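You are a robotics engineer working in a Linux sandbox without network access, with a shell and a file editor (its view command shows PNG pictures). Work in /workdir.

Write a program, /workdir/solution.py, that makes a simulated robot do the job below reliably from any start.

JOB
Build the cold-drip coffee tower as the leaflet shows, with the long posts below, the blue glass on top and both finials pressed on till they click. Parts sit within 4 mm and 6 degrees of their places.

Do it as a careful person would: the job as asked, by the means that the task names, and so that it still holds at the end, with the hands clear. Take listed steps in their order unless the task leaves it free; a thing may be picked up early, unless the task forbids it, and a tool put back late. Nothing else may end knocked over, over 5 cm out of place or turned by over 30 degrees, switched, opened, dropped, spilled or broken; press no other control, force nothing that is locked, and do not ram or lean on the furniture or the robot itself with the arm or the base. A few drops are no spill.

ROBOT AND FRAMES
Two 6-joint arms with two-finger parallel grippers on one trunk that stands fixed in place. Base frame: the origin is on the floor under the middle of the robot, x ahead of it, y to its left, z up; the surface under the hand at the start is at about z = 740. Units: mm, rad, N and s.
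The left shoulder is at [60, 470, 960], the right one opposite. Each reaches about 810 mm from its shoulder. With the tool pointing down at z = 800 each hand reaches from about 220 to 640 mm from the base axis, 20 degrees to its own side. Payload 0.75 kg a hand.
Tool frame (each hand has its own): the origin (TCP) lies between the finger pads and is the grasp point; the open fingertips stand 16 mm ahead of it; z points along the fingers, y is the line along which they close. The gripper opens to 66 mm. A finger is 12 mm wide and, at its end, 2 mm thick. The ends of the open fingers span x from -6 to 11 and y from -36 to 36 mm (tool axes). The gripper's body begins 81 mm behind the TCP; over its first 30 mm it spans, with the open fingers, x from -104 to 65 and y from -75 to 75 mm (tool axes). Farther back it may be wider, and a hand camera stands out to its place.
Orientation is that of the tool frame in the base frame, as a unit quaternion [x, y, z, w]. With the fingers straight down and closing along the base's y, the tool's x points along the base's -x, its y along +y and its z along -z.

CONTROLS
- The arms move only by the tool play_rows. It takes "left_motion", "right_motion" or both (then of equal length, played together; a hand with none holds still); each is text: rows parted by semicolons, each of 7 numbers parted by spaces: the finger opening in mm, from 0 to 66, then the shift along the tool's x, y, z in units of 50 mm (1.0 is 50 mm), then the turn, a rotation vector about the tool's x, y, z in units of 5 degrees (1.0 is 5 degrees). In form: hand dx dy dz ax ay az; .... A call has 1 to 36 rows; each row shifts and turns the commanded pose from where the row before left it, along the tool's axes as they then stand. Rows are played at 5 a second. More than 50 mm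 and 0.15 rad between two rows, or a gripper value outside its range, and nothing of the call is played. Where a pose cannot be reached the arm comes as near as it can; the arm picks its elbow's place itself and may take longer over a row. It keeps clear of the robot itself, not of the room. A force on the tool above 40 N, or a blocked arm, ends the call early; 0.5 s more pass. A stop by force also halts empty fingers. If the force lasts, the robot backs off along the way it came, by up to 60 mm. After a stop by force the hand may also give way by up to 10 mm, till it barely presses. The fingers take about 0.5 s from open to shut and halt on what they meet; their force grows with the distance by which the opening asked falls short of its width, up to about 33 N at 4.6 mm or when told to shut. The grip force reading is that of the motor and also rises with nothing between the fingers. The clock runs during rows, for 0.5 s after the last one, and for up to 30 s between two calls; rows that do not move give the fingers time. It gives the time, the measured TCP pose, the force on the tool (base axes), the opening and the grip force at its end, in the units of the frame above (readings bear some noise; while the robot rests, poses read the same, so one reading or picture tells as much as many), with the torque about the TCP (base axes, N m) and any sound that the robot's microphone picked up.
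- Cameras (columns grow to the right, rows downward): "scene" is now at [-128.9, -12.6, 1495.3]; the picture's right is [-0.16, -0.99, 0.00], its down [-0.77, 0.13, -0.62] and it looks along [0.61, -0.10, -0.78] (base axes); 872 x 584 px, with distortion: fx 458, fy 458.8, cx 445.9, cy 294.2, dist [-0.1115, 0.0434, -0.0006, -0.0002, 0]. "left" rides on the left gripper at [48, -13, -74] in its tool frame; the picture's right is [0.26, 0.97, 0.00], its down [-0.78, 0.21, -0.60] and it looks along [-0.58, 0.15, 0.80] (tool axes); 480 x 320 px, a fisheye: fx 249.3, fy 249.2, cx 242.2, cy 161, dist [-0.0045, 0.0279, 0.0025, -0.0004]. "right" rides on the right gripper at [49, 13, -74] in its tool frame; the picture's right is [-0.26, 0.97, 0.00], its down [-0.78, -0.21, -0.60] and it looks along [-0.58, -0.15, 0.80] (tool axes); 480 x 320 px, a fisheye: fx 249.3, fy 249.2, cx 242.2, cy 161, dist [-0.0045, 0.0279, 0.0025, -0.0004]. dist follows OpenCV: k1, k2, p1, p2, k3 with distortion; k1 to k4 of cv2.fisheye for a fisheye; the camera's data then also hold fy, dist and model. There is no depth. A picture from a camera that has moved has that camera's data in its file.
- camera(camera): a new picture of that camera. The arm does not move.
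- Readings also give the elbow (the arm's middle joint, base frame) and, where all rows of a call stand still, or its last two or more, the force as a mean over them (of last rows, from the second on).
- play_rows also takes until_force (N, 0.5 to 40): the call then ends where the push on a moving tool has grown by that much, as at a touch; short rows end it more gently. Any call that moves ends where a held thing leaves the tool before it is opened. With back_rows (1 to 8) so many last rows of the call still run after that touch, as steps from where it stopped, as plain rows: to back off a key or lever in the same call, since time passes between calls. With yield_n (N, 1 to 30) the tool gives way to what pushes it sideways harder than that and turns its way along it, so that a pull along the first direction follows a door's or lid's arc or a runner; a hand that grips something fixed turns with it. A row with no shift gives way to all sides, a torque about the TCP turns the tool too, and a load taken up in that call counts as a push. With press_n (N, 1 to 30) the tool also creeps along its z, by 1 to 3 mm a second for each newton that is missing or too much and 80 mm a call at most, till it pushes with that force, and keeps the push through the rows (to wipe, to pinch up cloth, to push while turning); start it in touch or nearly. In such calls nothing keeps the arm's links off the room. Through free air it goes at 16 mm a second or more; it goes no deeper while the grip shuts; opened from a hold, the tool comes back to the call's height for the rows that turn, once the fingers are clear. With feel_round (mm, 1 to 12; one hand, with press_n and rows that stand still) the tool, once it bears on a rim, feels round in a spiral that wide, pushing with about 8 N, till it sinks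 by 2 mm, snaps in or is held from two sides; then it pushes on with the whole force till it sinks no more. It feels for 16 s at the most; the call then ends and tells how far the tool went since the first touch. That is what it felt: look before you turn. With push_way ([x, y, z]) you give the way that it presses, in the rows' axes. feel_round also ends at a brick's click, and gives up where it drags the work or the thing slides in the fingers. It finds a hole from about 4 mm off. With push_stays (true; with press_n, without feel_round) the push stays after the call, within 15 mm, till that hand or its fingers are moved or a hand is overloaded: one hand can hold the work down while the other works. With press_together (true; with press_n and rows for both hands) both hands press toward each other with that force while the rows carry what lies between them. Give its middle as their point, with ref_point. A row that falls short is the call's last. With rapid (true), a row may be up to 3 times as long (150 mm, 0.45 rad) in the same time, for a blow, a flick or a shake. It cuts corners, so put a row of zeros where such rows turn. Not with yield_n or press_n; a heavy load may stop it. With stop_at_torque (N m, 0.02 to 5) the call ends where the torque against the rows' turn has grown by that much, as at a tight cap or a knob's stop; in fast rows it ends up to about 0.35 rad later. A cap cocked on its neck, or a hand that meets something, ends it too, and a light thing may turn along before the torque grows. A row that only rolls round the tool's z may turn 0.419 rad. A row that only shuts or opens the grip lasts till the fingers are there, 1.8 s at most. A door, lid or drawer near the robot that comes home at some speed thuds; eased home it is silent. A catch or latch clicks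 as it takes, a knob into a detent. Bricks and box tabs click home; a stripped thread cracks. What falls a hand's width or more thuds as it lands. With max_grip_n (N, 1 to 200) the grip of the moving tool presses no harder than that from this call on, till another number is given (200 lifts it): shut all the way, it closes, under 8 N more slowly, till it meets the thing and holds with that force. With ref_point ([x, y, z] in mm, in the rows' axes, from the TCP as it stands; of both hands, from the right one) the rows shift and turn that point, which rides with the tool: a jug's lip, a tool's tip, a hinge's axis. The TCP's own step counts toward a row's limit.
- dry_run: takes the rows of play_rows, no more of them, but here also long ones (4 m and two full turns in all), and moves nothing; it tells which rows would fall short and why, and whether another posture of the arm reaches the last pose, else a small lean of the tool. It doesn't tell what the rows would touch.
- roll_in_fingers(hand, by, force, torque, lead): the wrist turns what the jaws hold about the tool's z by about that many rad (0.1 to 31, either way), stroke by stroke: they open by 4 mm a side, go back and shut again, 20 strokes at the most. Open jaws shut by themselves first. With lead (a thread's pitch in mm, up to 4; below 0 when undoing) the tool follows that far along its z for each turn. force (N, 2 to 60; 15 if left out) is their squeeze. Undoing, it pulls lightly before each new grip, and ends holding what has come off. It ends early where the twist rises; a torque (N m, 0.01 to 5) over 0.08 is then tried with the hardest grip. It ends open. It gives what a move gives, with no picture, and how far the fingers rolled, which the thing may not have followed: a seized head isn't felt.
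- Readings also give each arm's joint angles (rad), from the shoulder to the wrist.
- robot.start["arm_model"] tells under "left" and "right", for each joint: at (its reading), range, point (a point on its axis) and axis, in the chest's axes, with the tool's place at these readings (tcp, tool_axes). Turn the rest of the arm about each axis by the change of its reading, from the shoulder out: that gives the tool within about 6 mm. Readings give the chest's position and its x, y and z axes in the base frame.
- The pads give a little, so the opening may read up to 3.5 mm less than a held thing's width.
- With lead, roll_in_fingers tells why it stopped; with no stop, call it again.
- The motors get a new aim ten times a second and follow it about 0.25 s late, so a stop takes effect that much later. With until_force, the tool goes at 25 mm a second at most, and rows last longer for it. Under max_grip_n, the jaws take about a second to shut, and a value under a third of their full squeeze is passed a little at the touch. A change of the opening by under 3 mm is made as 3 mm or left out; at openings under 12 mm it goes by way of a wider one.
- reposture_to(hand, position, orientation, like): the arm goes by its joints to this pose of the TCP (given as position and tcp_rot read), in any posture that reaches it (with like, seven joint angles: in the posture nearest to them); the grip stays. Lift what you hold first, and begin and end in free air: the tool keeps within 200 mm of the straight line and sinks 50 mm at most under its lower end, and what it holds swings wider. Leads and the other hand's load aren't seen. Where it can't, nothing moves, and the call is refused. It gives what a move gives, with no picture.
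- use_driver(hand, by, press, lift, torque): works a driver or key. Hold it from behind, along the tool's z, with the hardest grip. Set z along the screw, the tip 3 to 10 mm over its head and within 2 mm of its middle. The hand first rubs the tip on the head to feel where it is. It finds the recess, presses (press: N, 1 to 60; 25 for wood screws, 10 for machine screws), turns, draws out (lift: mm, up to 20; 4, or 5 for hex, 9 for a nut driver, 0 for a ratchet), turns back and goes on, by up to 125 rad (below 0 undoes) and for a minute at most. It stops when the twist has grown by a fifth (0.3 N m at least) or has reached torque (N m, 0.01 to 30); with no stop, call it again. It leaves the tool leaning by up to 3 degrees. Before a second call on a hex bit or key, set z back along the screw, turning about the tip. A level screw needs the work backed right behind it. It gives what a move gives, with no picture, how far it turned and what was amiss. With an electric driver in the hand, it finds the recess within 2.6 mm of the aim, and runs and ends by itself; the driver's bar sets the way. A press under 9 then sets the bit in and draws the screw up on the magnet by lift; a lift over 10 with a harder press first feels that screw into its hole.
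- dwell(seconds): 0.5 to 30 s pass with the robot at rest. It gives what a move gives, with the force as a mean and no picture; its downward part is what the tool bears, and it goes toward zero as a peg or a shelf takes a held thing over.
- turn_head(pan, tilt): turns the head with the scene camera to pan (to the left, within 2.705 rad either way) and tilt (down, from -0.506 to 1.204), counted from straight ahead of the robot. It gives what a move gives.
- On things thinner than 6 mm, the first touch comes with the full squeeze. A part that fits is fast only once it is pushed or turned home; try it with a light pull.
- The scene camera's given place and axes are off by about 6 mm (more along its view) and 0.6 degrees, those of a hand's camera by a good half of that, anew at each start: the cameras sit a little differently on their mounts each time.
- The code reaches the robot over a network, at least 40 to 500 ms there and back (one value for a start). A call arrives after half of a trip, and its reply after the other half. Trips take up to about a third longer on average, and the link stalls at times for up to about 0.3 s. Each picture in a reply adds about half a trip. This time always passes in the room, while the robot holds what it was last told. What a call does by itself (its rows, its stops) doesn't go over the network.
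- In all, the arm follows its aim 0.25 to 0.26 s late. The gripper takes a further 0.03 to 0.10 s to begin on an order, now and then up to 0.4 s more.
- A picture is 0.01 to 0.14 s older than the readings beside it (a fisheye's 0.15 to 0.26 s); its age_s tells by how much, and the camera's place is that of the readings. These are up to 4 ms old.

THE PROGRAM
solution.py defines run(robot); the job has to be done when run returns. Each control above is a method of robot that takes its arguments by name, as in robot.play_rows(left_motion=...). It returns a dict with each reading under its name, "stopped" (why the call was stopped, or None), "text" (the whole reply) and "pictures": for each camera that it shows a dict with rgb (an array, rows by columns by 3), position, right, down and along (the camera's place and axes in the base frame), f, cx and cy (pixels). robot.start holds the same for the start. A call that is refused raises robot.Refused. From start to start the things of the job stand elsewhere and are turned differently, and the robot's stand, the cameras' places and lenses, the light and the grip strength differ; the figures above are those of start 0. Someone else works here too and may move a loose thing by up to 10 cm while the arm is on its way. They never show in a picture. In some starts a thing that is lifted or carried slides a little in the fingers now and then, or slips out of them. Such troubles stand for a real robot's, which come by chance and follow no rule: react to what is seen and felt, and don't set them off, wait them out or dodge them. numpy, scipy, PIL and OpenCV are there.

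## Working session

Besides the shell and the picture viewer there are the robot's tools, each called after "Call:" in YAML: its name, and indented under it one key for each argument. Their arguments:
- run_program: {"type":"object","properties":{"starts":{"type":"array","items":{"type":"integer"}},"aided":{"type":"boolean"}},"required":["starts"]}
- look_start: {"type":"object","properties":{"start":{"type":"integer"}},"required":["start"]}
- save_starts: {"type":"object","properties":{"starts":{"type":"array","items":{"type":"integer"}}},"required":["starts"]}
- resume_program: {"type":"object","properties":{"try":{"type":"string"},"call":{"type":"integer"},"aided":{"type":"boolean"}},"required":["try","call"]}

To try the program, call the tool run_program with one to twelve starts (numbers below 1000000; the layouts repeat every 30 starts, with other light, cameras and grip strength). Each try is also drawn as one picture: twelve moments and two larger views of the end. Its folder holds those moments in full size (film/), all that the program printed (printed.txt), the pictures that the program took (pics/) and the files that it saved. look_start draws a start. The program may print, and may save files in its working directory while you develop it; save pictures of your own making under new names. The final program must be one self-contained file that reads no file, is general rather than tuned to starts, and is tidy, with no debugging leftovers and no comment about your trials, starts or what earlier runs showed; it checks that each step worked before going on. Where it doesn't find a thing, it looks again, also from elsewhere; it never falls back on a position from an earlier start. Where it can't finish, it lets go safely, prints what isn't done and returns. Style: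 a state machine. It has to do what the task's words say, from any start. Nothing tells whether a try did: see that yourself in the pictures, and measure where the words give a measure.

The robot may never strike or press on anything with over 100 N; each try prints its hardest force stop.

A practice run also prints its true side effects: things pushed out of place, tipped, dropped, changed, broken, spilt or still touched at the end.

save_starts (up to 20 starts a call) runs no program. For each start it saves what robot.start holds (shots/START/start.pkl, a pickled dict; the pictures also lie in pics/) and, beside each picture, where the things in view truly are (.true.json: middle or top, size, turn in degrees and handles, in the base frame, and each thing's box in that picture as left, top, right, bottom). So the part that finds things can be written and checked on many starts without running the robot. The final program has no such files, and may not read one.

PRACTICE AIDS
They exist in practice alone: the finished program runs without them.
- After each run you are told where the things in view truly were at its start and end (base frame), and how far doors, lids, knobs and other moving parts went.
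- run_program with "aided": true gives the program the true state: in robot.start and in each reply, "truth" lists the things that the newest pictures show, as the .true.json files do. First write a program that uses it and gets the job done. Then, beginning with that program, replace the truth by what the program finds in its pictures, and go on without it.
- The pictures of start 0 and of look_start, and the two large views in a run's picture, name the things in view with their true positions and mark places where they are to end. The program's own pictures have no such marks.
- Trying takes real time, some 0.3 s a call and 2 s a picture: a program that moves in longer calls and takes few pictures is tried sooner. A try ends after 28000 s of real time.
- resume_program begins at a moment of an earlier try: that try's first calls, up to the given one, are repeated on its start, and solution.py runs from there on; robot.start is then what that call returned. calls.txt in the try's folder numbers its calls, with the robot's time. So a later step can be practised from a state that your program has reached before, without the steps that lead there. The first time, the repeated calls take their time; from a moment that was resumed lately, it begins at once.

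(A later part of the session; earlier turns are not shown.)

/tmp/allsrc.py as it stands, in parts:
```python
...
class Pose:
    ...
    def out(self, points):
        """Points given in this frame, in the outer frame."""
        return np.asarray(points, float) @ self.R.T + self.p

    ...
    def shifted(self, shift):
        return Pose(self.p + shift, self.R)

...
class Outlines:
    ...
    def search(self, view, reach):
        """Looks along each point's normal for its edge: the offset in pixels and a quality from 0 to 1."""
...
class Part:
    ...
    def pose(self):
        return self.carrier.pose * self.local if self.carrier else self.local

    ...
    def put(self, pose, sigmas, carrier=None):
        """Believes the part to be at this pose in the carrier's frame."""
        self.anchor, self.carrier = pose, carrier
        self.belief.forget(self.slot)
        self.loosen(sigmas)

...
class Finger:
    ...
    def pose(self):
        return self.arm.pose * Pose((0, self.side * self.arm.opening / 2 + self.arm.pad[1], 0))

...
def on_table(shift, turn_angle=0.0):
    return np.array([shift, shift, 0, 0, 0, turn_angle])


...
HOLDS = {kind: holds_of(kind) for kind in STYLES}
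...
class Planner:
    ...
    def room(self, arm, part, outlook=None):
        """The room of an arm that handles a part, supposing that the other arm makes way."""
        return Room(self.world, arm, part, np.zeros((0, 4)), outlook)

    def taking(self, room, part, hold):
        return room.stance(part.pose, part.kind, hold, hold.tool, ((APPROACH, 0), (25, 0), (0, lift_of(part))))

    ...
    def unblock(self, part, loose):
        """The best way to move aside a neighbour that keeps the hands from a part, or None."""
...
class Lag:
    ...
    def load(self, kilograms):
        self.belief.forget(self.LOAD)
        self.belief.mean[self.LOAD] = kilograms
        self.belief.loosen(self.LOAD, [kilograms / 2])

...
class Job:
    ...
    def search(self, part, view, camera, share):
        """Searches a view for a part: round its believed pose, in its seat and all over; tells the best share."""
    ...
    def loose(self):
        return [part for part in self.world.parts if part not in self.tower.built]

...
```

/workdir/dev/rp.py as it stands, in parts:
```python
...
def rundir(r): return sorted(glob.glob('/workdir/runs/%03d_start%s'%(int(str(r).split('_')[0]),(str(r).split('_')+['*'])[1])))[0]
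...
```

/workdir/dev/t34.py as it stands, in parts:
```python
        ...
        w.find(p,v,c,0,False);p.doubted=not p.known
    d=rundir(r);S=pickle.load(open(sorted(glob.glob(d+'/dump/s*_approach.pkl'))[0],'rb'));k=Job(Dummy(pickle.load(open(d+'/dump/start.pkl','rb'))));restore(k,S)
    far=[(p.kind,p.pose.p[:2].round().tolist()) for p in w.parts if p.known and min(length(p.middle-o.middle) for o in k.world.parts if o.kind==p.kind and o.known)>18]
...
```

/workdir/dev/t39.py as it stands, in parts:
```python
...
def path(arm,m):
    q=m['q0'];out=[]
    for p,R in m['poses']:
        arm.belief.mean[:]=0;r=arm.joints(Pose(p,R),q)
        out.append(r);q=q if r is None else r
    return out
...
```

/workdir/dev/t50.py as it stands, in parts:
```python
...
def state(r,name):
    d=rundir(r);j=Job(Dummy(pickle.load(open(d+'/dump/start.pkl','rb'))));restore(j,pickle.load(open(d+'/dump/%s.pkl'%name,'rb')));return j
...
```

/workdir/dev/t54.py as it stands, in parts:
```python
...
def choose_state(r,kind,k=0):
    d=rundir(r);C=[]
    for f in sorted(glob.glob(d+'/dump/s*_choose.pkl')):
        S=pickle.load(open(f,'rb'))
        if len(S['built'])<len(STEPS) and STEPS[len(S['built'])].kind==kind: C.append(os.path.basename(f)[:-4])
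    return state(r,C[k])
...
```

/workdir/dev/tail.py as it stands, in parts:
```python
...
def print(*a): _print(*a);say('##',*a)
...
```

```bash
cd /workdir; grep -E -h "^      find .* was \[.*\(array" runs/0[3-6]*/out.txt | python3 -c "
import sys,re,numpy as np
for l in sys.stdin:
    m=re.search(r'find (.*) (scene|left|right) .* was \[(.*?)\] (\d+) -> (\d+) \(array\(\[(.*?)\]\), (\d+)',l)
    if not m: continue
    a=np.array(m[3].split(),float);b=np.array(m[6].split(','),float)
    if 25<np.linalg.norm(a-b)<130 and int(m[7])<5 and int(m[5])>80: print(m[1],a[:2].round(),(b-a)[:2].round(),round(np.linalg.norm(a-b)))
" | sort -u | head -50; ls runs | grep -E "^0(4[79]|5[068]|6[01])_" | sed 's/_start/_/' | tr '\n' ' '
```

```text
amber glass [ 398. -131.] [18. 59.] 62
amber glass [ 593. -154.] [69. 47.] 84
blue glass [ 467. -431.] [ 56. -32.] 65
blue glass [328. -41.] [-50.  -2.] 51
bridge [224. 123.] [ 64. -70.] 95
bridge [261.  48.] [30. 68.] 75
carafe [ 373. -274.] [-58.   2.] 58
carafe [ 414. -454.] [-76.   7.] 76
carafe [ 433. -175.] [-35. -60.] 69
carafe [ 442. -342.] [-43.  65.] 78
carafe [ 473. -160.] [-48.  46.] 66
filter [ 264. -148.] [55. 73.] 92
finial [ 211. -189.] [78. 38.] 87
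lid [ 246. -189.] [ 66. -16.] 68
lid [ 569. -466.] [-6. -6.] 29
lid [ 569. -474.] [-9. 10.] 31
short post [572. 146.] [-45. -21.] 51
047_32 047_33 047_35 047_38 047_46 047_47 047_48 047_49 047_50 047_51 047_52 047_59 049_60 049_61 049_62 049_63 049_64 049_65 049_66 049_67 049_68 049_69 049_70 049_73 050_73 056_77 056_78 056_80 058_86 058_87 058_88 058_89 058_90 058_91 060_93 060_98 061_104 061_105 061_106 061_107 061_108 061_109 061_110 061_111 061_112 061_113 061_128 061_158 
```

```bash
cd /workdir/dev; export OMP_NUM_THREADS=1; cat > t55.py <<'E'
from t50 import *
# how often a moved part cannot be taken
rng=np.random.default_rng(int(sys.argv[1]));runs={}
for d in sorted(glob.glob('/workdir/runs/0[4-6]*')):
    n=int(d.split('start')[1])
    if len(glob.glob(d+'/dump/s*_choose.pkl'))>=13 and int(d[-len(d.split('/')[-1]):][:3])>=47: runs[n%30]=d.split('/')[-1].replace('start','')
print(len(runs),'layouts');tot=bad=0;t0=time.time();cases=[]
while time.time()-t0<float(sys.argv[2]):
    r=list(runs.values())[rng.integers(len(runs))];d=rundir(r);fs=sorted(glob.glob(d+'/dump/s*_approach.pkl'));nm=os.path.basename(fs[rng.integers(len(fs))])[:-4]
    try: j=state(r,nm)
    except Exception as e: continue
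    w,part=j.world,j.part
    if part.carrier or w.missing or part.pose.lean>.1: continue
    others=cKDTree(np.vstack([w.backdrop]+[o.pose.out(o.shape.skin) for o in w.parts if o.known and o is not part])[:,:2]);p0=part.pose
    for _ in range(6):
        a=rng.random()*2*np.pi;pose=p0.shifted(rng.uniform(50,100)*np.array([np.cos(a),np.sin(a),0]));sk=pose.out(part.shape.skin)
        if others.query(sk[:,:2])[0].min()<15 or sk[:,0].min()<195 or w.beyond.query(pose.p)[0]<10: continue
        part.put(pose,on_table(1,.01));tot+=1;P=j.planner
        ok=any(P.taking(P.room(arm,part),part,h) for h in sorted(HOLDS[part.kind],key=lambda h:h.cost) for arm in w.arms)
        if not ok:
            u=P.unblock(part,j.loose());bad+=not u
            print(r,nm,part.kind,p0.p[:2].round(),'->',pose.p[:2].round(),'base',w.base.pose.p[:2].round(),'unblock' if u else 'NONE',flush=True)
            if not u: cases.append((r,nm,pose.p,pose.R))
print(tot,bad);pickle.dump(cases,open('/tmp/cases%s.pkl'%sys.argv[1],'wb'))
E
(TAG=o python3 t55.py 1 400 > /tmp/c1.txt 2>&1 &) ; TAG=p python3 t55.py 2 400 > /tmp/c2.txt 2>&1; sleep 15; grep -c unblock /tmp/c1.txt /tmp/c2.txt; tail -qn1 /tmp/c1.txt /tmp/c2.txt; head -1 /tmp/c1.txt; grep -h NONE /tmp/c1.txt /tmp/c2.txt | sort | awk 'NR%2==0' | cut -c1-110 | head -50
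```

```text
/tmp/c1.txt:1
/tmp/c2.txt:8
7895 68
7661 90
26 layouts
049_62 s173_approach filter [ 627. -131.] -> [ 693. -145.] base [ 449. -198.] NONE
049_62 s173_approach filter [ 627. -131.] -> [ 700. -149.] base [ 449. -198.] NONE
049_62 s173_approach filter [ 627. -131.] -> [ 712. -113.] base [ 449. -198.] NONE
049_62 s173_approach filter [ 627. -131.] -> [711. -83.] base [ 449. -198.] NONE
049_64 s225_approach bridge [629. 149.] -> [713. 146.] base [ 435. -155.] NONE
049_64 s225_approach bridge [629. 149.] -> [719. 141.] base [ 435. -155.] NONE
049_65 s248_approach finial [575.  -8.] -> [656.  -0.] base [401. -16.] NONE
049_65 s248_approach finial [575.  -8.] -> [660.  31.] base [401. -16.] NONE
049_65 s248_approach finial [575.  -8.] -> [665. -32.] base [401. -16.] NONE
049_65 s248_approach finial [575.  -8.] -> [671.  -3.] base [401. -16.] NONE
049_66 s019_approach amber glass [ 656. -164.] -> [ 721. -107.] base [ 521. -121.] NONE
049_66 s019_approach amber glass [ 656. -164.] -> [ 741. -135.] base [ 521. -121.] NONE
049_66 s019_approach amber glass [ 656. -164.] -> [ 746. -127.] base [ 521. -121.] NONE
049_70 s181_approach filter [623. -52.] -> [ 669. -117.] base [ 581. -233.] NONE
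049_70 s181_approach filter [623. -52.] -> [677. -12.] base [ 581. -233.] NONE
049_70 s181_approach filter [623. -52.] -> [688. -96.] base [ 581. -233.] NONE
049_70 s181_approach filter [623. -52.] -> [705. -99.] base [ 581. -233.] NONE
049_70 s181_approach filter [623. -52.] -> [709. -63.] base [ 581. -233.] NONE
058_87 s021_approach carafe [ 647. -113.] -> [692. -53.] base [544. 140.] NONE
058_87 s335_approach blue glass [623.  14.] -> [672.  29.] base [544. 139.] NONE
058_87 s335_approach blue glass [623.  14.] -> [675.  66.] base [544. 139.] NONE
058_87 s335_approach blue glass [623.  14.] -> [677.   1.] base [544. 139.] NONE
058_87 s335_approach blue glass [623.  14.] -> [682.  38.] base [544. 139.] NONE
058_87 s335_approach blue glass [623.  14.] -> [686.  86.] base [544. 139.] NONE
058_87 s335_approach blue glass [623.  14.] -> [693.  38.] base [544. 139.] NONE
058_87 s335_approach blue glass [623.  14.] -> [714.  -1.] base [544. 139.] NONE
058_88 s232_approach bridge [652. 187.] -> [687. 122.] base [455.  17.] NONE
058_88 s232_approach bridge [652. 187.] -> [704. 127.] base [455.  17.] NONE
058_88 s232_approach bridge [652. 187.] -> [718. 157.] base [455.  17.] NONE
058_88 s232_approach bridge [652. 187.] -> [724. 180.] base [455.  17.] NONE
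058_88 s232_approach bridge [652. 187.] -> [727. 162.] base [455.  17.] NONE
058_88 s232_approach bridge [652. 187.] -> [728. 213.] base [455.  17.] NONE
058_88 s232_approach bridge [652. 187.] -> [736. 229.] base [455.  17.] NONE
058_89 s317_approach finial [567. -86.] -> [492. -36.] base [ 424. -117.] NONE
058_89 s317_approach finial [567. -86.] -> [603. -20.] base [ 424. -117.] NONE
058_89 s317_approach finial [567. -86.] -> [609. -53.] base [ 424. -117.] NONE
058_89 s317_approach finial [567. -86.] -> [617. -30.] base [ 424. -117.] NONE
058_89 s317_approach finial [567. -86.] -> [636. -29.] base [ 424. -117.] NONE
058_89 s317_approach finial [567. -86.] -> [641. -32.] base [ 424. -117.] NONE
058_89 s317_approach finial [567. -86.] -> [658. -48.] base [ 424. -117.] NONE
060_93 s315_approach finial [ 637. -114.] -> [646. -19.] base [470. -77.] NONE
060_93 s315_approach finial [ 637. -114.] -> [690. -29.] base [470. -77.] NONE
060_93 s315_approach finial [ 637. -114.] -> [701. -54.] base [470. -77.] NONE
060_93 s315_approach finial [ 637. -114.] -> [706. -45.] base [470. -77.] NONE
060_93 s315_approach finial [ 637. -114.] -> [714. -60.] base [470. -77.] NONE
060_93 s315_approach finial [ 637. -114.] -> [723. -97.] base [470. -77.] NONE
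061_105 s364_approach blue glass [ 666. -193.] -> [ 749. -203.] base [500. -91.] NONE
061_111 s344_approach finial [627.  87.] -> [690.  20.] base [568. -21.] NONE
061_111 s344_approach finial [627.  87.] -> [706.  42.] base [568. -21.] NONE
061_112 s262_approach finial [ 656. -151.] -> [ 715. -108.] base [ 390. -155.] NONE
```

```bash
cd /workdir; md5sum solution.py /tmp/final_063.py; python3 - <<'E'
import cv2,glob,numpy as np
ims=[]
for d in sorted(glob.glob('runs/063_start*')):
    im=cv2.imread(sorted(glob.glob(d+'/film/*'))[11]) if len(glob.glob(d+'/film/*'))>=12 else None
    h,w=im.shape[:2];c=im[int(h*.15):int(h*.62),int(w*.32):int(w*.72)]
    c=cv2.resize(c,(330,260));cv2.putText(c,d[-3:],(4,20),0,.7,(0,0,255),2);ims.append(c)
cv2.imwrite('pics/ends063.png',np.vstack([np.hstack(ims[i:i+4]) for i in (0,4,8)]))
print(sorted(glob.glob(d+'/film/*'))[-4:])
E
```

```text
7f2f66237f1083e3d17a8c0aedbb871c  solution.py
7f2f66237f1083e3d17a8c0aedbb871c  /tmp/final_063.py
['runs/063_start125/film/08_628s.png', 'runs/063_start125/film/09_737s.png', 'runs/063_start125/film/10_824s.png', 'runs/063_start125/film/11_881s.png']
```

View /workdir/pics/ends063.png

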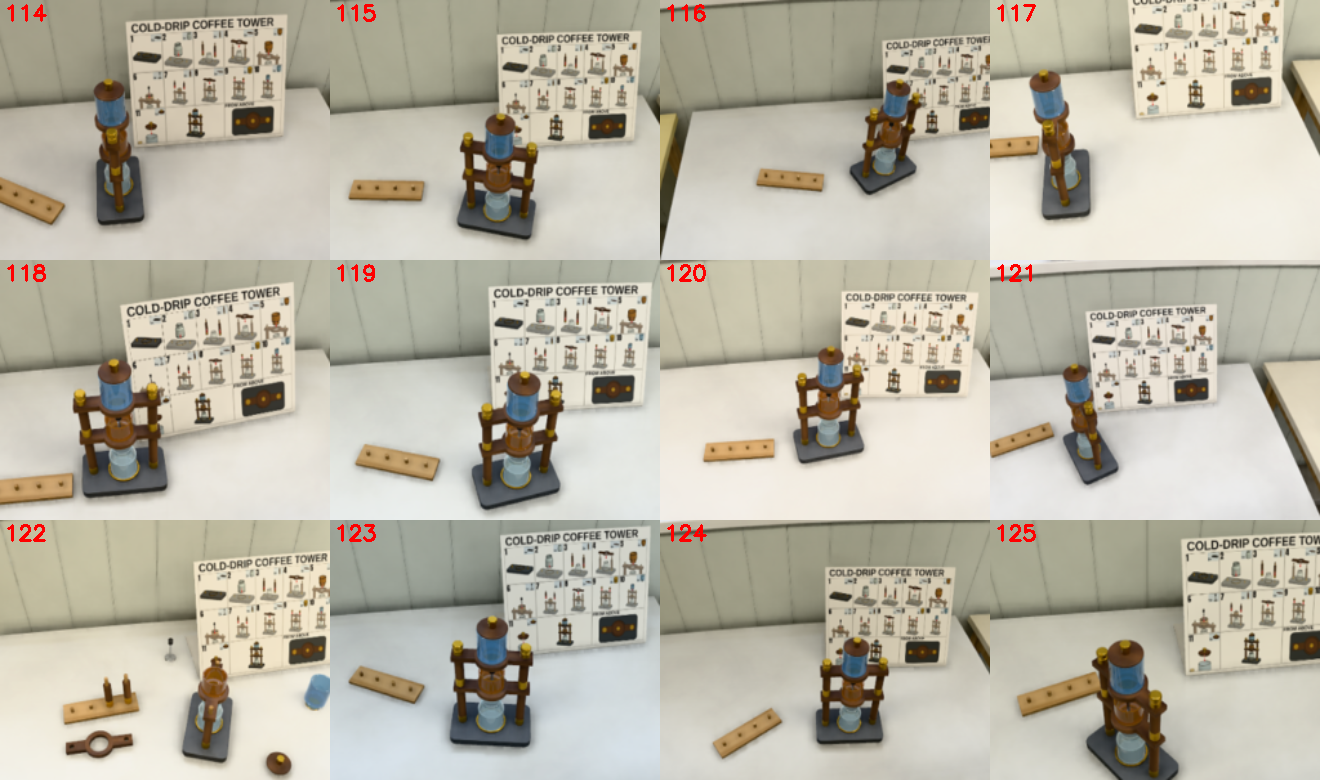

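Call:
run_program:
  starts: [126,127,129,130,131,132,133,134,135,136,137,138]
  aided: false

```text
start 126: the program ran to its end; ended at 802 s after 462 calls; force stops 0; side effects: none; picture: runs/064_start126/film.png
truly, at the start (base frame, mm): iron tower base middle [517.0, -118.0, 759.0], turned -83.0 degrees; long post middle [583.0, 222.0, 817.0], turned -74.0 degrees; short post middle [611.0, 126.0, 797.0], turned -74.0 degrees; wooden bridge middle [335.0, 99.0, 746.0], turned 92.0 degrees; long post middle [597.0, 174.0, 817.0], turned -74.0 degrees; short post middle [625.0, 78.0, 797.0], turned -74.0 degrees; wooden bridge middle [466.0, 130.0, 746.0], turned -103.0 degrees; small carafe middle [490.0, -378.0, 778.0], turned -179.0 degrees; amber brewing glass middle [650.0, -160.0, 769.0], turned -139.0 degrees; stemmed filter middle [374.0, -98.0, 774.0], turned -67.0 degrees; blue water glass middle [643.0, -253.0, 780.0], turned 98.0 degrees; wooden lid middle [370.0, -486.0, 755.0], turned 87.0 degrees; brass finial middle [410.0, -187.0, 752.0], turned 80.0 degrees; brass finial middle [529.0, -313.0, 752.0], turned -113.0 degrees; peg board middle [604.0, 150.0, 752.0], turned -74.0 degrees
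truly, at the end (base frame, mm): iron tower base middle [517.0, -118.0, 759.0], turned -83.0 degrees; long post middle [525.0, -185.0, 827.0], turned -126.0 degrees; short post middle [525.0, -186.0, 924.0], turned -137.0 degrees; wooden bridge middle [517.0, -118.0, 871.0], turned 96.0 degrees; long post middle [509.0, -50.0, 827.0], turned -107.0 degrees; short post middle [509.0, -50.0, 924.0], turned -89.0 degrees; wooden bridge middle [517.0, -118.0, 954.0], turned -83.0 degrees; small carafe middle [517.0, -118.0, 798.0], turned -154.0 degrees; amber brewing glass middle [517.0, -118.0, 886.0], turned -91.0 degrees; stemmed filter middle [517.0, -117.0, 895.0], turned -78.0 degrees; blue water glass middle [517.0, -117.0, 980.0], turned 105.0 degrees; wooden lid middle [517.0, -117.0, 1028.0], turned 124.0 degrees; brass finial middle [509.0, -50.0, 973.0], turned 81.0 degrees; brass finial middle [525.0, -186.0, 973.0], turned -101.0 degrees; juice beaker middle [395.0, 755.0, 773.0], turned -90.0 degrees
the tower is built

start 127: the program ran to its end; ended at 778 s after 447 calls; force stops 0; side effects: none; picture: runs/064_start127/film.png
truly, at the start (base frame, mm): iron tower base middle [550.0, -36.0, 759.0], turned 11.0 degrees; long post middle [562.0, 240.0, 817.0], turned -99.0 degrees; short post middle [545.0, 141.0, 797.0], turned -99.0 degrees; wooden bridge middle [275.0, 154.0, 746.0], turned -82.0 degrees; long post middle [553.0, 190.0, 817.0], turned -99.0 degrees; short post middle [537.0, 92.0, 797.0], turned -99.0 degrees; wooden bridge middle [408.0, 201.0, 746.0], turned -83.0 degrees; small carafe middle [312.0, -6.0, 778.0], turned 89.0 degrees; amber brewing glass middle [562.0, -194.0, 769.0], turned 94.0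 degrees; stemmed filter middle [275.0, -243.0, 774.0], turned 83.0 degrees; blue water glass middle [296.0, -123.0, 780.0], turned 50.0 degrees; wooden lid middle [546.0, -366.0, 755.0], turned -119.0 degrees; brass finial middle [459.0, -229.0, 752.0], turned 46.0 degrees; brass finial middle [364.0, -284.0, 752.0], turned 72.0 degrees; strainer cone middle [450.0, 845.0, 774.0], turned -90.0 degrees; juice beaker middle [345.0, 805.0, 773.0], turned -90.0 degrees
truly, at the end (base frame, mm): iron tower base middle [550.0, -36.0, 759.0], turned 11.0 degrees; long post middle [617.0, -23.0, 827.0], turned -20.0 degrees; short post middle [617.0, -23.0, 924.0], turned -97.0 degrees; wooden bridge middle [551.0, -37.0, 871.0], turned -168.0 degrees; long post middle [483.0, -50.0, 827.0], turned -128.0 degrees; short post middle [484.0, -50.0, 924.0], turned -139.0 degrees; wooden bridge middle [551.0, -37.0, 954.0], turned -169.0 degrees; small carafe middle [550.0, -36.0, 798.0], turned 65.0 degrees; amber brewing glass middle [551.0, -36.0, 886.0], turned 94.0 degrees; stemmed filter middle [551.0, -37.0, 895.0], turned 65.0 degrees; blue water glass middle [551.0, -37.0, 980.0], turned 32.0 degrees; wooden lid middle [550.0, -37.0, 1028.0], turned -88.0 degrees; brass finial middle [617.0, -23.0, 973.0], turned 75.0 degrees; brass finial middle [484.0, -50.0, 973.0], turned 91.0 degrees; juice beaker middle [345.0, 805.0, 773.0], turned -90.0 degrees
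trouble: the right arm stopped: stopped in row 5 (right hand): the held thing left the tool; the commanded pose is now the measured one
the tower is built

start 129: the program ran to its end; ended at 969 s after 460 calls; force stops 0; side effects: none; picture: runs/064_start129/film.png
truly, at the start (base frame, mm): iron tower base middle [575.0, -122.0, 759.0], turned 4.0 degrees; long post middle [712.0, 161.0, 817.0], turned -130.0 degrees; short post middle [648.0, 84.0, 797.0], turned -130.0 degrees; wooden bridge middle [372.0, 84.0, 746.0], turned 104.0 degrees; long post middle [680.0, 122.0, 817.0], turned -130.0 degrees; short post middle [616.0, 45.0, 797.0], turned -130.0 degrees; wooden bridge middle [487.0, 115.0, 746.0], turned -91.0 degrees; small carafe middle [461.0, -533.0, 778.0], turned 89.0 degrees; amber brewing glass middle [506.0, -390.0, 769.0], turned 50.0 degrees; stemmed filter middle [485.0, -242.0, 774.0], turned 23.0 degrees; blue water glass middle [379.0, -340.0, 780.0], turned 125.0 degrees; wooden lid middle [609.0, -420.0, 755.0], turned -168.0 degrees; brass finial middle [332.0, -61.0, 752.0], turned 170.0 degrees; brass finial middle [458.0, -2.0, 752.0], turned -171.0 degrees; juice beaker middle [445.0, 755.0, 773.0], turned -90.0 degrees; auger middle [440.0, 845.0, 778.0], turned -90.0 degrees
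truly, at the end (base frame, mm): iron tower base middle [575.0, -122.0, 759.0], turned 4.0 degrees; long post middle [507.0, -126.0, 827.0], turned -146.0 degrees; short post middle [642.0, -118.0, 924.0], turned -169.0 degrees; wooden bridge middle [574.0, -123.0, 871.0], turned 4.0 degrees; long post middle [642.0, -117.0, 827.0], turned 178.0 degrees; short post middle [507.0, -127.0, 924.0], turned -117.0 degrees; wooden bridge middle [575.0, -122.0, 954.0], turned -176.0 degrees; small carafe middle [576.0, -121.0, 798.0], turned 152.0 degrees; amber brewing glass middle [575.0, -122.0, 886.0], turned 84.0 degrees; stemmed filter middle [574.0, -122.0, 895.0], turned 50.0 degrees; blue water glass middle [575.0, -123.0, 980.0], turned 129.0 degrees; wooden lid middle [574.0, -123.0, 1028.0], turned -140.0 degrees; brass finial middle [642.0, -118.0, 973.0], turned 139.0 degrees; brass finial middle [507.0, -127.0, 973.0], turned -173.0 degrees; juice beaker middle [445.0, 755.0, 773.0], turned -90.0 degrees
the tower is built

start 130: the program ran to its end; ended at 829 s after 430 calls; force stops 0; side effects: none; picture: runs/064_start130/film.png
truly, at the start (base frame, mm): iron tower base middle [577.0, -231.0, 759.0], turned -67.0 degrees; long post middle [635.0, 201.0, 817.0], turned -125.0 degrees; short post middle [578.0, 119.0, 797.0], turned -125.0 degrees; wooden bridge middle [375.0, 10.0, 746.0], turned 87.0 degrees; long post middle [606.0, 160.0, 817.0], turned -125.0 degrees; short post middle [549.0, 78.0, 797.0], turned -125.0 degrees; wooden bridge middle [395.0, 262.0, 746.0], turned 138.0 degrees; small carafe middle [501.0, -393.0, 778.0], turned -82.0 degrees; amber brewing glass middle [379.0, -377.0, 769.0], turned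 31.0 degrees; stemmed filter middle [618.0, -50.0, 774.0], turned -88.0 degrees; blue water glass middle [508.0, -489.0, 780.0], turned -146.0 degrees; wooden lid middle [428.0, -268.0, 755.0], turned 145.0 degrees; brass finial middle [447.0, -172.0, 752.0], turned -65.0 degrees; brass finial middle [352.0, -207.0, 752.0], turned -44.0 degrees; peg board middle [592.0, 139.0, 752.0], turned -125.0 degrees
truly, at the end (base frame, mm): iron tower base middle [577.0, -231.0, 759.0], turned -67.0 degrees; long post middle [604.0, -293.0, 827.0], turned 148.0 degrees; short post middle [604.0, -294.0, 924.0], turned 173.0 degrees; wooden bridge middle [576.0, -231.0, 871.0], turned 113.0 degrees; long post middle [550.0, -168.0, 827.0], turned 155.0 degrees; short post middle [550.0, -169.0, 924.0], turned -132.0 degrees; wooden bridge middle [577.0, -232.0, 954.0], turned 113.0 degrees; small carafe middle [576.0, -231.0, 798.0], turned -47.0 degrees; amber brewing glass middle [577.0, -231.0, 886.0], turned 36.0 degrees; stemmed filter middle [577.0, -232.0, 895.0], turned -101.0 degrees; blue water glass middle [577.0, -232.0, 980.0], turned -117.0 degrees; wooden lid middle [577.0, -232.0, 1028.0], turned 138.0 degrees; brass finial middle [550.0, -169.0, 973.0], turned -90.0 degrees; brass finial middle [604.0, -294.0, 973.0], turned -69.0 degrees; juice beaker middle [445.0, 755.0, 773.0], turned -90.0 degrees
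the tower is built

start 131: the program ran to its end; ended at 850 s after 428 calls; force stops 0; side effects: none; picture: runs/064_start131/film.png
truly, at the start (base frame, mm): iron tower base middle [609.0, -75.0, 759.0], turned -180.0 degrees; long post middle [553.0, 219.0, 817.0], turned -73.0 degrees; short post middle [583.0, 123.0, 797.0], turned -73.0 degrees; wooden bridge middle [299.0, 176.0, 746.0], turned -49.0 degrees; long post middle [568.0, 171.0, 817.0], turned -73.0 degrees; short post middle [598.0, 76.0, 797.0], turned -73.0 degrees; wooden bridge middle [335.0, -18.0, 746.0], turned 173.0 degrees; small carafe middle [467.0, -502.0, 778.0], turned 59.0 degrees; amber brewing glass middle [505.0, -236.0, 769.0], turned 93.0 degrees; stemmed filter middle [342.0, -212.0, 774.0], turned 143.0 degrees; blue water glass middle [608.0, -216.0, 780.0], turned -133.0 degrees; wooden lid middle [419.0, -259.0, 755.0], turned -101.0 degrees; brass finial middle [366.0, -146.0, 752.0], turned -144.0 degrees; brass finial middle [259.0, -302.0, 752.0], turned -177.0 degrees; juice beaker middle [395.0, 755.0, 773.0], turned -90.0 degrees; auger middle [390.0, 845.0, 778.0], turned -90.0 degrees
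truly, at the end (base frame, mm): iron tower base middle [609.0, -75.0, 759.0], turned -180.0 degrees; long post middle [677.0, -75.0, 827.0], turned -111.0 degrees; short post middle [677.0, -75.0, 924.0], turned -103.0 degrees; wooden bridge middle [610.0, -75.0, 954.0], turned -180.0 degrees; long post middle [541.0, -75.0, 827.0], turned -145.0 degrees; short post middle [541.0, -75.0, 924.0], turned -131.0 degrees; wooden bridge middle [608.0, -75.0, 871.0], turned -180.0 degrees; small carafe middle [609.0, -75.0, 798.0], turned 110.0 degrees; amber brewing glass middle [609.0, -75.0, 886.0], turned 81.0 degrees; stemmed filter middle [609.0, -75.0, 895.0], turned 138.0 degrees; blue water glass middle [609.0, -74.0, 980.0], turned 173.0 degrees; wooden lid middle [608.0, -74.0, 1028.0], turned -95.0 degrees; brass finial middle [677.0, -75.0, 973.0], turned -161.0 degrees; brass finial middle [541.0, -75.0, 973.0], turned 74.0 degrees; juice beaker middle [395.0, 755.0, 773.0], turned -90.0 degrees
the tower is built

start 132: the program ran to its end; ended at 941 s after 450 calls; force stops 0; side effects: none; picture: runs/064_start132/film.png
truly, at the start (base frame, mm): iron tower base middle [527.0, -82.0, 759.0], turned -175.0 degrees; long post middle [674.0, 125.0, 817.0], turned -91.0 degrees; short post middle [672.0, 25.0, 797.0], turned -91.0 degrees; wooden bridge middle [342.0, 156.0, 746.0], turned -96.0 degrees; long post middle [673.0, 75.0, 817.0], turned -91.0 degrees; short post middle [671.0, -25.0, 797.0], turned -91.0 degrees; wooden bridge middle [502.0, 111.0, 746.0], turned -73.0 degrees; small carafe middle [384.0, -283.0, 778.0], turned -5.0 degrees; amber brewing glass middle [621.0, -405.0, 769.0], turned -112.0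 degrees; stemmed filter middle [355.0, -106.0, 774.0], turned -95.0 degrees; blue water glass middle [436.0, -415.0, 780.0], turned -90.0 degrees; wooden lid middle [527.0, -236.0, 755.0], turned -102.0 degrees; brass finial middle [342.0, -12.0, 752.0], turned -35.0 degrees; brass finial middle [591.0, -273.0, 752.0], turned -99.0 degrees
truly, at the end (base frame, mm): iron tower base middle [527.0, -82.0, 759.0], turned -175.0 degrees; long post middle [595.0, -76.0, 827.0], turned -157.0 degrees; short post middle [459.0, -88.0, 924.0], turned -121.0 degrees; wooden bridge middle [527.0, -83.0, 871.0], turned -175.0 degrees; long post middle [459.0, -88.0, 827.0], turned -114.0 degrees; short post middle [595.0, -76.0, 924.0], turned -104.0 degrees; wooden bridge middle [527.0, -82.0, 954.0], turned -175.0 degrees; small carafe middle [527.0, -82.0, 798.0], turned 6.0 degrees; amber brewing glass middle [527.0, -84.0, 886.0], turned -78.0 degrees; stemmed filter middle [528.0, -83.0, 895.0], turned -108.0 degrees; blue water glass middle [528.0, -82.0, 980.0], turned -55.0 degrees; wooden lid middle [527.0, -82.0, 1028.0], turned -86.0 degrees; brass finial middle [595.0, -76.0, 973.0], turned -61.0 degrees; brass finial middle [459.0, -88.0, 973.0], turned -74.0 degrees; juice beaker middle [445.0, 805.0, 773.0], turned -90.0 degrees
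the tower is built

start 133: the program ran to its end; ended at 917 s after 465 calls; force stops 0; side effects: none; picture: runs/064_start133/film.png
truly, at the start (base frame, mm): iron tower base middle [458.0, -266.0, 759.0], turned -92.0 degrees; long post middle [558.0, 113.0, 817.0], turned -106.0 degrees; short post middle [530.0, 17.0, 797.0], turned -106.0 degrees; wooden bridge middle [228.0, 123.0, 746.0], turned -94.0 degrees; long post middle [544.0, 65.0, 817.0], turned -106.0 degrees; short post middle [517.0, -31.0, 797.0], turned -106.0 degrees; wooden bridge middle [393.0, 145.0, 746.0], turned -92.0 degrees; small carafe middle [547.0, -473.0, 778.0], turned 98.0 degrees; amber brewing glass middle [312.0, -219.0, 769.0], turned -85.0 degrees; stemmed filter middle [237.0, -357.0, 774.0], turned -131.0 degrees; blue water glass middle [589.0, -344.0, 780.0], turned 48.0 degrees; wooden lid middle [430.0, -446.0, 755.0], turned -101.0 degrees; brass finial middle [348.0, -344.0, 752.0], turned 122.0 degrees; brass finial middle [207.0, -21.0, 752.0], turned 132.0 degrees; juice beaker middle [345.0, 755.0, 773.0], turned -90.0 degrees; strainer cone middle [450.0, 795.0, 774.0], turned -90.0 degrees
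truly, at the end (base frame, mm): iron tower base middle [458.0, -266.0, 759.0], turned -92.0 degrees; long post middle [455.0, -334.0, 827.0], turned -171.0 degrees; short post middle [455.0, -334.0, 924.0], turned -129.0 degrees; wooden bridge middle [457.0, -265.0, 954.0], turned 88.0 degrees; long post middle [461.0, -198.0, 827.0], turned -33.0 degrees; short post middle [460.0, -198.0, 924.0], turned -114.0 degrees; wooden bridge middle [458.0, -265.0, 871.0], turned -93.0 degrees; small carafe middle [457.0, -266.0, 798.0], turned 126.0 degrees; amber brewing glass middle [457.0, -265.0, 886.0], turned -105.0 degrees; stemmed filter middle [457.0, -265.0, 895.0], turned -144.0 degrees; blue water glass middle [456.0, -264.0, 980.0], turned 16.0 degrees; wooden lid middle [456.0, -265.0, 1028.0], turned -85.0 degrees; brass finial middle [460.0, -198.0, 973.0], turned 97.0 degrees; brass finial middle [455.0, -334.0, 973.0], turned -20.0 degrees; juice beaker middle [345.0, 755.0, 773.0], turned -90.0 degrees; strainer cone middle [450.0, 795.0, 774.0], turned -90.0 degrees
the tower is built

start 134: the program ran to its end; ended at 979 s after 452 calls; force stops 0; side effects: none; picture: runs/064_start134/film.png
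truly, at the start (base frame, mm): iron tower base middle [478.0, 93.0, 759.0], turned -179.0 degrees; long post middle [422.0, 381.0, 817.0], turned -81.0 degrees; short post middle [437.0, 282.0, 797.0], turned -81.0 degrees; wooden bridge middle [232.0, 328.0, 746.0], turned -85.0 degrees; long post middle [429.0, 332.0, 817.0], turned -81.0 degrees; short post middle [445.0, 233.0, 797.0], turned -81.0 degrees; wooden bridge middle [334.0, 256.0, 746.0], turned -88.0 degrees; small carafe middle [400.0, -335.0, 778.0], turned 96.0 degrees; amber brewing glass middle [304.0, 95.0, 769.0], turned -79.0 degrees; stemmed filter middle [447.0, -46.0, 774.0], turned 180.0 degrees; blue water glass middle [276.0, -143.0, 780.0], turned -43.0 degrees; wooden lid middle [213.0, 72.0, 755.0], turned 121.0 degrees; brass finial middle [403.0, -51.0, 752.0], turned -176.0 degrees; brass finial middle [478.0, -215.0, 752.0], turned -99.0 degrees; peg board middle [433.0, 307.0, 752.0], turned -81.0 degrees
truly, at the end (base frame, mm): iron tower base middle [478.0, 93.0, 759.0], turned -179.0 degrees; long post middle [410.0, 93.0, 827.0], turned -102.0 degrees; short post middle [411.0, 93.0, 924.0], turned -96.0 degrees; wooden bridge middle [479.0, 92.0, 954.0], turned 0.0 degrees; long post middle [547.0, 94.0, 827.0], turned -96.0 degrees; short post middle [547.0, 94.0, 924.0], turned -59.0 degrees; wooden bridge middle [478.0, 93.0, 871.0], turned 0.0 degrees; small carafe middle [479.0, 94.0, 798.0], turned 130.0 degrees; amber brewing glass middle [478.0, 95.0, 886.0], turned -67.0 degrees; stemmed filter middle [477.0, 94.0, 895.0], turned 156.0 degrees; blue water glass middle [479.0, 91.0, 980.0], turned -18.0 degrees; wooden lid middle [479.0, 92.0, 1028.0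], turned -142.0 degrees; brass finial middle [411.0, 93.0, 973.0], turned -161.0 degrees; brass finial middle [547.0, 93.0, 974.0], turned -85.0 degrees; peg board middle [433.0, 307.0, 752.0], turned -81.0 degrees
trouble: the finial is not where it was
trouble: the finial cannot be set down as it is held
trouble: the right arm cannot reach along its way
trouble: the finial is not where it was
the tower is built

start 135: the program ran to its end; ended at 894 s after 408 calls; force stops 0; side effects: none; picture: runs/064_start135/film.png
truly, at the start (base frame, mm): iron tower base middle [497.0, -92.0, 759.0], turned -92.0 degrees; long post middle [635.0, 57.0, 817.0], turned -95.0 degrees; short post middle [625.0, -42.0, 797.0], turned -95.0 degrees; wooden bridge middle [311.0, 86.0, 746.0], turned 69.0 degrees; long post middle [630.0, 8.0, 817.0], turned -95.0 degrees; short post middle [621.0, -92.0, 797.0], turned -95.0 degrees; wooden bridge middle [480.0, 153.0, 746.0], turned -82.0 degrees; small carafe middle [522.0, -260.0, 778.0], turned -110.0 degrees; amber brewing glass middle [465.0, -392.0, 769.0], turned -108.0 degrees; stemmed filter middle [388.0, -114.0, 774.0], turned -14.0 degrees; blue water glass middle [663.0, -195.0, 780.0], turned 78.0 degrees; wooden lid middle [348.0, -346.0, 755.0], turned 142.0 degrees; brass finial middle [314.0, -155.0, 752.0], turned 52.0 degrees; brass finial middle [402.0, -231.0, 752.0], turned -66.0 degrees
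truly, at the end (base frame, mm): iron tower base middle [497.0, -92.0, 759.0], turned -92.0 degrees; long post middle [499.0, -24.0, 827.0], turned -110.0 degrees; short post middle [500.0, -25.0, 924.0], turned -33.0 degrees; wooden bridge middle [497.0, -91.0, 871.0], turned 88.0 degrees; long post middle [495.0, -160.0, 827.0], turned 179.0 degrees; short post middle [495.0, -160.0, 924.0], turned -134.0 degrees; wooden bridge middle [497.0, -92.0, 954.0], turned -92.0 degrees; small carafe middle [497.0, -92.0, 798.0], turned -94.0 degrees; amber brewing glass middle [497.0, -91.0, 886.0], turned -62.0 degrees; stemmed filter middle [496.0, -91.0, 895.0], turned -22.0 degrees; blue water glass middle [498.0, -92.0, 980.0], turned 94.0 degrees; wooden lid middle [499.0, -93.0, 1028.0], turned 153.0 degrees; brass finial middle [500.0, -25.0, 973.0], turned 69.0 degrees; brass finial middle [495.0, -160.0, 973.0], turned -32.0 degrees; juice beaker middle [395.0, 755.0, 773.0], turned -90.0 degrees; auger middle [390.0, 845.0, 778.0], turned -90.0 degrees
the tower is built

start 136: the program ran to its end; ended at 688 s after 389 calls; force stops 0; side effects: none; picture: runs/064_start136/film.png
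truly, at the start (base frame, mm): iron tower base middle [492.0, -4.0, 759.0], turned 52.0 degrees; long post middle [527.0, 291.0, 817.0], turned -59.0 degrees; short post middle [578.0, 205.0, 797.0], turned -59.0 degrees; wooden bridge middle [313.0, 176.0, 746.0], turned -72.0 degrees; long post middle [553.0, 248.0, 817.0], turned -59.0 degrees; short post middle [604.0, 162.0, 797.0], turned -59.0 degrees; wooden bridge middle [430.0, 210.0, 746.0], turned -90.0 degrees; small carafe middle [542.0, -288.0, 778.0], turned 177.0 degrees; amber brewing glass middle [537.0, -198.0, 769.0], turned -116.0 degrees; stemmed filter middle [317.0, -265.0, 774.0], turned -33.0 degrees; blue water glass middle [396.0, -428.0, 780.0], turned -129.0 degrees; wooden lid middle [437.0, -204.0, 755.0], turned 56.0 degrees; brass finial middle [324.0, -157.0, 752.0], turned -84.0 degrees; brass finial middle [340.0, -201.0, 752.0], turned -143.0 degrees; peg board middle [566.0, 227.0, 752.0], turned -59.0 degrees
truly, at the end (base frame, mm): iron tower base middle [492.0, -4.0, 759.0], turned 52.0 degrees; long post middle [450.0, -58.0, 827.0], turned -104.0 degrees; short post middle [534.0, 50.0, 924.0], turned -74.0 degrees; wooden bridge middle [492.0, -3.0, 871.0], turned -127.0 degrees; long post middle [534.0, 50.0, 827.0], turned -79.0 degrees; short post middle [450.0, -58.0, 924.0], turned -97.0 degrees; wooden bridge middle [493.0, -4.0, 954.0], turned -128.0 degrees; small carafe middle [493.0, -4.0, 798.0], turned -155.0 degrees; amber brewing glass middle [492.0, -2.0, 886.0], turned -76.0 degrees; stemmed filter middle [493.0, -3.0, 895.0], turned 49.0 degrees; blue water glass middle [493.0, -4.0, 980.0], turned -95.0 degrees; wooden lid middle [493.0, -3.0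, 1028.0], turned 66.0 degrees; brass finial middle [534.0, 50.0, 973.0], turned -67.0 degrees; brass finial middle [450.0, -58.0, 973.0], turned -144.0 degrees
the tower is built

start 137: the program ran to its end; ended at 811 s after 375 calls; force stops 0; side effects: none; picture: runs/064_start137/film.png
truly, at the start (base frame, mm): iron tower base middle [508.0, 51.0, 759.0], turned 33.0 degrees; long post middle [467.0, 343.0, 817.0], turned -88.0 degrees; short post middle [471.0, 243.0, 797.0], turned -88.0 degrees; wooden bridge middle [265.0, 229.0, 746.0], turned -86.0 degrees; long post middle [469.0, 293.0, 817.0], turned -88.0 degrees; short post middle [473.0, 193.0, 797.0], turned -88.0 degrees; wooden bridge middle [373.0, 315.0, 746.0], turned -97.0 degrees; small carafe middle [465.0, -156.0, 778.0], turned -92.0 degrees; amber brewing glass middle [438.0, -326.0, 769.0], turned -139.0 degrees; stemmed filter middle [344.0, -277.0, 774.0], turned 132.0 degrees; blue water glass middle [566.0, -242.0, 780.0], turned -21.0 degrees; wooden lid middle [246.0, 91.0, 755.0], turned -91.0 degrees; brass finial middle [335.0, 67.0, 752.0], turned -11.0 degrees; brass finial middle [337.0, -52.0, 752.0], turned 47.0 degrees; peg board middle [470.0, 268.0, 752.0], turned -88.0 degrees
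truly, at the end (base frame, mm): iron tower base middle [459.0, 8.0, 759.0], turned 34.0 degrees; long post middle [516.0, 45.0, 827.0], turned -104.0 degrees; short post middle [516.0, 45.0, 924.0], turned -80.0 degrees; wooden bridge middle [459.0, 7.0, 954.0], turned 33.0 degrees; long post middle [402.0, -29.0, 827.0], turned -122.0 degrees; short post middle [403.0, -29.0, 924.0], turned -111.0 degrees; wooden bridge middle [459.0, 8.0, 871.0], turned -146.0 degrees; small carafe middle [459.0, 9.0, 798.0], turned -82.0 degrees; amber brewing glass middle [461.0, 8.0, 886.0], turned -115.0 degrees; stemmed filter middle [462.0, 8.0, 895.0], turned 156.0 degrees; blue water glass middle [460.0, 7.0, 980.0], turned 1.0 degrees; wooden lid middle [461.0, 7.0, 1028.0], turned -154.0 degrees; brass finial middle [403.0, -29.0, 973.0], turned 11.0 degrees; brass finial middle [516.0, 45.0, 973.0], turned 56.0 degrees; peg board middle [471.0, 267.0, 752.0], turned -87.0 degrees
the tower is built

start 138: the program ran to its end; ended at 713 s after 382 calls; force stops 0; side effects: none; picture: runs/064_start138/film.png
truly, at the start (base frame, mm): iron tower base middle [485.0, 35.0, 759.0], turned -76.0 degrees; long post middle [518.0, 354.0, 817.0], turned -58.0 degrees; short post middle [571.0, 269.0, 797.0], turned -58.0 degrees; wooden bridge middle [238.0, 236.0, 746.0], turned -93.0 degrees; long post middle [544.0, 311.0, 817.0], turned -58.0 degrees; short post middle [597.0, 226.0, 797.0], turned -58.0 degrees; wooden bridge middle [401.0, 305.0, 746.0], turned 92.0 degrees; small carafe middle [436.0, -174.0, 778.0], turned -53.0 degrees; amber brewing glass middle [230.0, -104.0, 769.0], turned -159.0 degrees; stemmed filter middle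 [294.0, -230.0, 774.0], turned 38.0 degrees; blue water glass middle [557.0, -234.0, 780.0], turned 0.0 degrees; wooden lid middle [357.0, -83.0, 755.0], turned -4.0 degrees; brass finial middle [240.0, 79.0, 752.0], turned 89.0 degrees; brass finial middle [292.0, -18.0, 752.0], turned -15.0 degrees; peg board middle [558.0, 290.0, 752.0], turned -58.0 degrees
truly, at the end (base frame, mm): iron tower base middle [485.0, 35.0, 759.0], turned -76.0 degrees; long post middle [469.0, 101.0, 827.0], turned -82.0 degrees; short post middle [469.0, 101.0, 924.0], turned -76.0 degrees; wooden bridge middle [484.0, 35.0, 954.0], turned 104.0 degrees; long post middle [501.0, -31.0, 827.0], turned -87.0 degrees; short post middle [501.0, -32.0, 924.0], turned -58.0 degrees; wooden bridge middle [485.0, 34.0, 871.0], turned 103.0 degrees; small carafe middle [485.0, 35.0, 798.0], turned -70.0 degrees; amber brewing glass middle [485.0, 34.0, 886.0], turned -73.0 degrees; stemmed filter middle [483.0, 34.0, 895.0], turned 39.0 degrees; blue water glass middle [484.0, 36.0, 980.0], turned 31.0 degrees; wooden lid middle [484.0, 36.0, 1028.0], turned 10.0 degrees; brass finial middle [501.0, -32.0, 973.0], turned 11.0 degrees; brass finial middle [469.0, 101.0, 973.0], turned 9.0 degrees
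the tower is built
```

```bash
cd /workdir; ls runs/064_start137/pics | grep scene | grep png | head -8 | tr '\n' ' '; echo; sed -n 1,30p runs/064_start137/calls.txt | awk '{printf "%s:%s:%s ",$1,$2,$4}'; echo; ls runs/064_start134; tail -3 runs/064_start134/calls.txt; python3 - <<'E'
import cv2,glob,numpy as np
fs=sorted(glob.glob('runs/064_start137/pics/*scene.png'))[:4];ims=[]
for f in fs:
    c=cv2.resize(cv2.imread(f)[60:400,200:700],(400,272));cv2.putText(c,'137 '+f[-13:-10],(4,20),0,.7,(0,0,255),2);ims.append(c)
for f in sorted(glob.glob('runs/064_start134/film/*'))[8:]:
    im=cv2.imread(f);h,w=im.shape[:2];c=cv2.resize(im[int(h*.1):int(h*.68),int(w*.2):int(w*.78)],(400,272));cv2.putText(c,'134 '+f[-8:-4],(4,20),0,.7,(0,0,255),2);ims.append(c)
cv2.imwrite('pics/check064.png',np.vstack([np.hstack(ims[i:i+4]) for i in (0,4)]))
E
```

```text
000_scene.png 005_scene.png 025_scene.png 029_scene.png 061_scene.png 093_scene.png 124_scene.png 156_scene.png 
1:1.3:turn_head 2:4.4:play_rows 3:8.8:play_rows 4:9.1:camera 5:20.7:play_rows 6:21.0:camera 7:24.3:play_rows 8:24.7:camera 9:28.6:play_rows 10:29.0:camera 11:34.6:play_rows 12:38.0:play_rows 13:38.4:camera 14:41.8:play_rows 15:42.1:camera 16:46.3:play_rows 17:46.6:camera 18:52.3:play_rows 19:52.7:camera 20:60.3:play_rows 21:60.6:camera 22:62.0:camera 23:80.2:play_rows 24:80.5:camera 25:83.2:play_rows 26:83.6:camera 27:86.0:play_rows 28:87.5:play_rows 29:89.0:play_rows 30:90.9:play_rows 
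calls.txt
film
film.png
pics
printed.txt
solution.py
450 974.0 s play_rows
451 978.7 s play_rows
452 979.1 s camera
```

View /workdir/pics/check064.png

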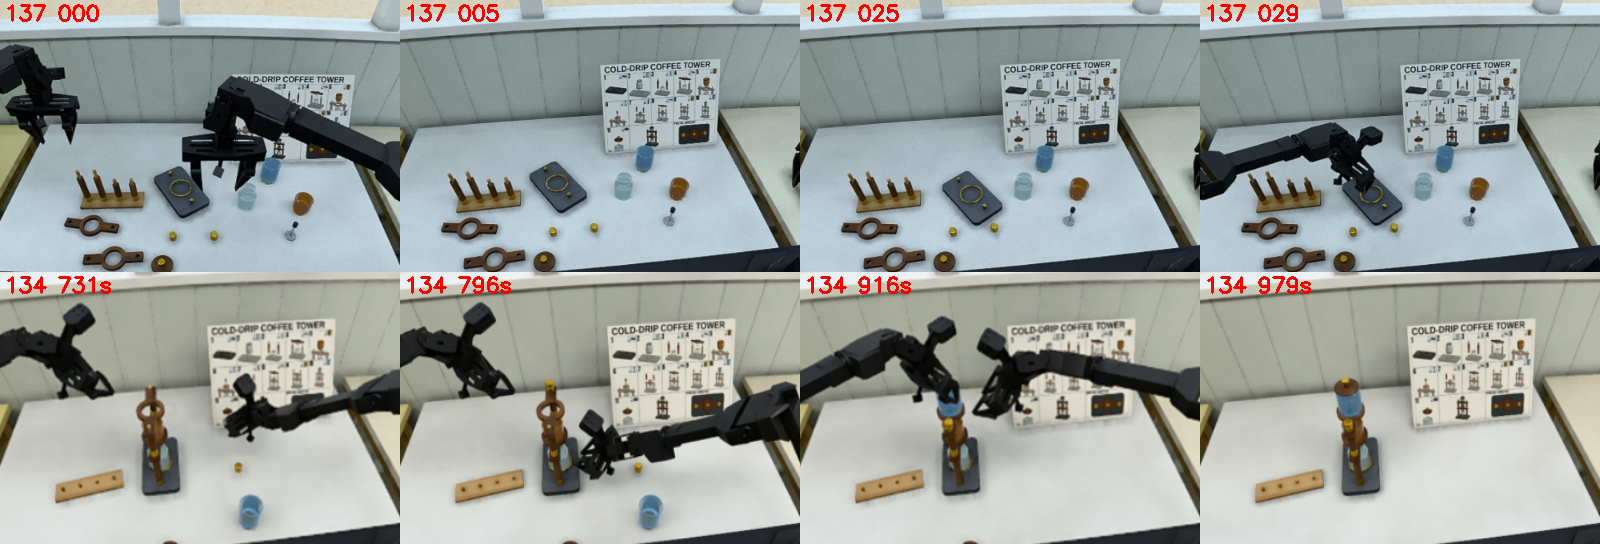

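```bash
cd /workdir; python3 - <<'E'
import cv2,glob,numpy as np,json,os
d='runs/064_start134';fs=sorted(glob.glob(d+'/pics/*.png'));calls=[l.split() for l in open(d+'/calls.txt') if l[0].isdigit()]
cam=[c for c in calls if c[3]=='camera'];print(len(fs),len(cam))
print(json.load(open(fs[40][:-3]+'json')).keys())
print(' '.join('%s:%s:%s'%(c[0],c[1],c[3][:2]) for c in calls if 560<float(c[1])<835))
print([os.path.basename(f) for f in fs[-12:]])
E
```

```text
223 220
dict_keys(['position', 'right', 'down', 'along', 'f', 'cx', 'cy', 'fy', 'dist', 'model', 'age_s'])
262:561.8:pl 263:562.1:ca 264:564.5:pl 265:565.9:pl 266:567.3:pl 267:569.2:pl 268:569.6:ca 269:573.2:pl 270:578.9:pl 271:579.3:ca 272:580.5:ca 273:583.3:pl 274:583.7:ca 275:585.0:ca 276:587.8:pl 277:588.1:ca 278:589.1:ca 279:592.1:pl 280:592.4:ca 281:593.6:ca 282:596.2:pl 283:596.5:ca 284:598.0:ca 285:600.3:pl 286:602.5:pl 287:602.9:ca 288:604.1:ca 289:621.9:pl 290:624.1:pl 291:624.5:ca 292:627.1:pl 293:627.5:ca 294:629.9:pl 295:632.3:pl 296:632.7:ca 297:635.3:ca 298:636.6:ca 299:658.1:pl 300:659.5:re 301:661.8:pl 302:662.2:ca 303:664.7:pl 304:665.0:ca 305:667.6:pl 306:669.0:pl 307:670.5:pl 308:672.4:pl 309:672.8:ca 310:673.9:ca 311:675.1:ca 312:682.8:pl 313:683.3:ca 314:685.8:pl 315:686.2:ca 316:688.3:pl 317:690.2:pl 318:692.5:pl 319:693.0:ca 320:714.1:pl 321:714.4:ca 322:717.0:pl 323:717.5:ca 324:720.0:pl 325:721.5:pl 326:723.4:pl 327:723.8:ca 328:728.4:pl 329:730.5:pl 330:732.1:re 331:735.0:pl 332:735.4:ca 333:736.5:ca 334:737.7:ca 335:738.9:ca 336:741.9:pl 337:743.6:pl 338:744.0:ca 339:744.8:ca 340:747.7:pl 341:748.0:ca 342:749.2:ca 343:751.7:pl 344:752.1:ca 345:753.2:ca 346:755.6:pl 347:755.9:ca 348:757.1:ca 349:759.9:pl 350:761.8:pl 351:763.6:pl 352:765.5:pl 353:766.9:pl 354:769.2:pl 355:769.5:ca 356:770.8:ca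 357:782.7:pl 358:784.2:re 359:786.3:pl 360:786.7:ca 361:793.5:pl 362:793.9:ca 363:795.6:ca 364:800.1:pl 365:801.6:re 366:806.0:pl 367:806.4:ca 368:807.5:ca 369:815.9:pl 370:817.3:re 371:819.4:pl 372:819.7:ca 373:822.3:pl 374:822.7:ca 375:825.2:pl 376:826.7:pl 377:828.2:pl 378:830.0:pl 379:830.4:ca 380:833.6:pl
['469_scene.png', '471_left.png', '473_left.png', '477_left.png', '480_left.png', '481_right.png', '483_left.png', '484_right.png', '486_left.png', '487_right.png', '490_left.png', '494_scene.png']
```

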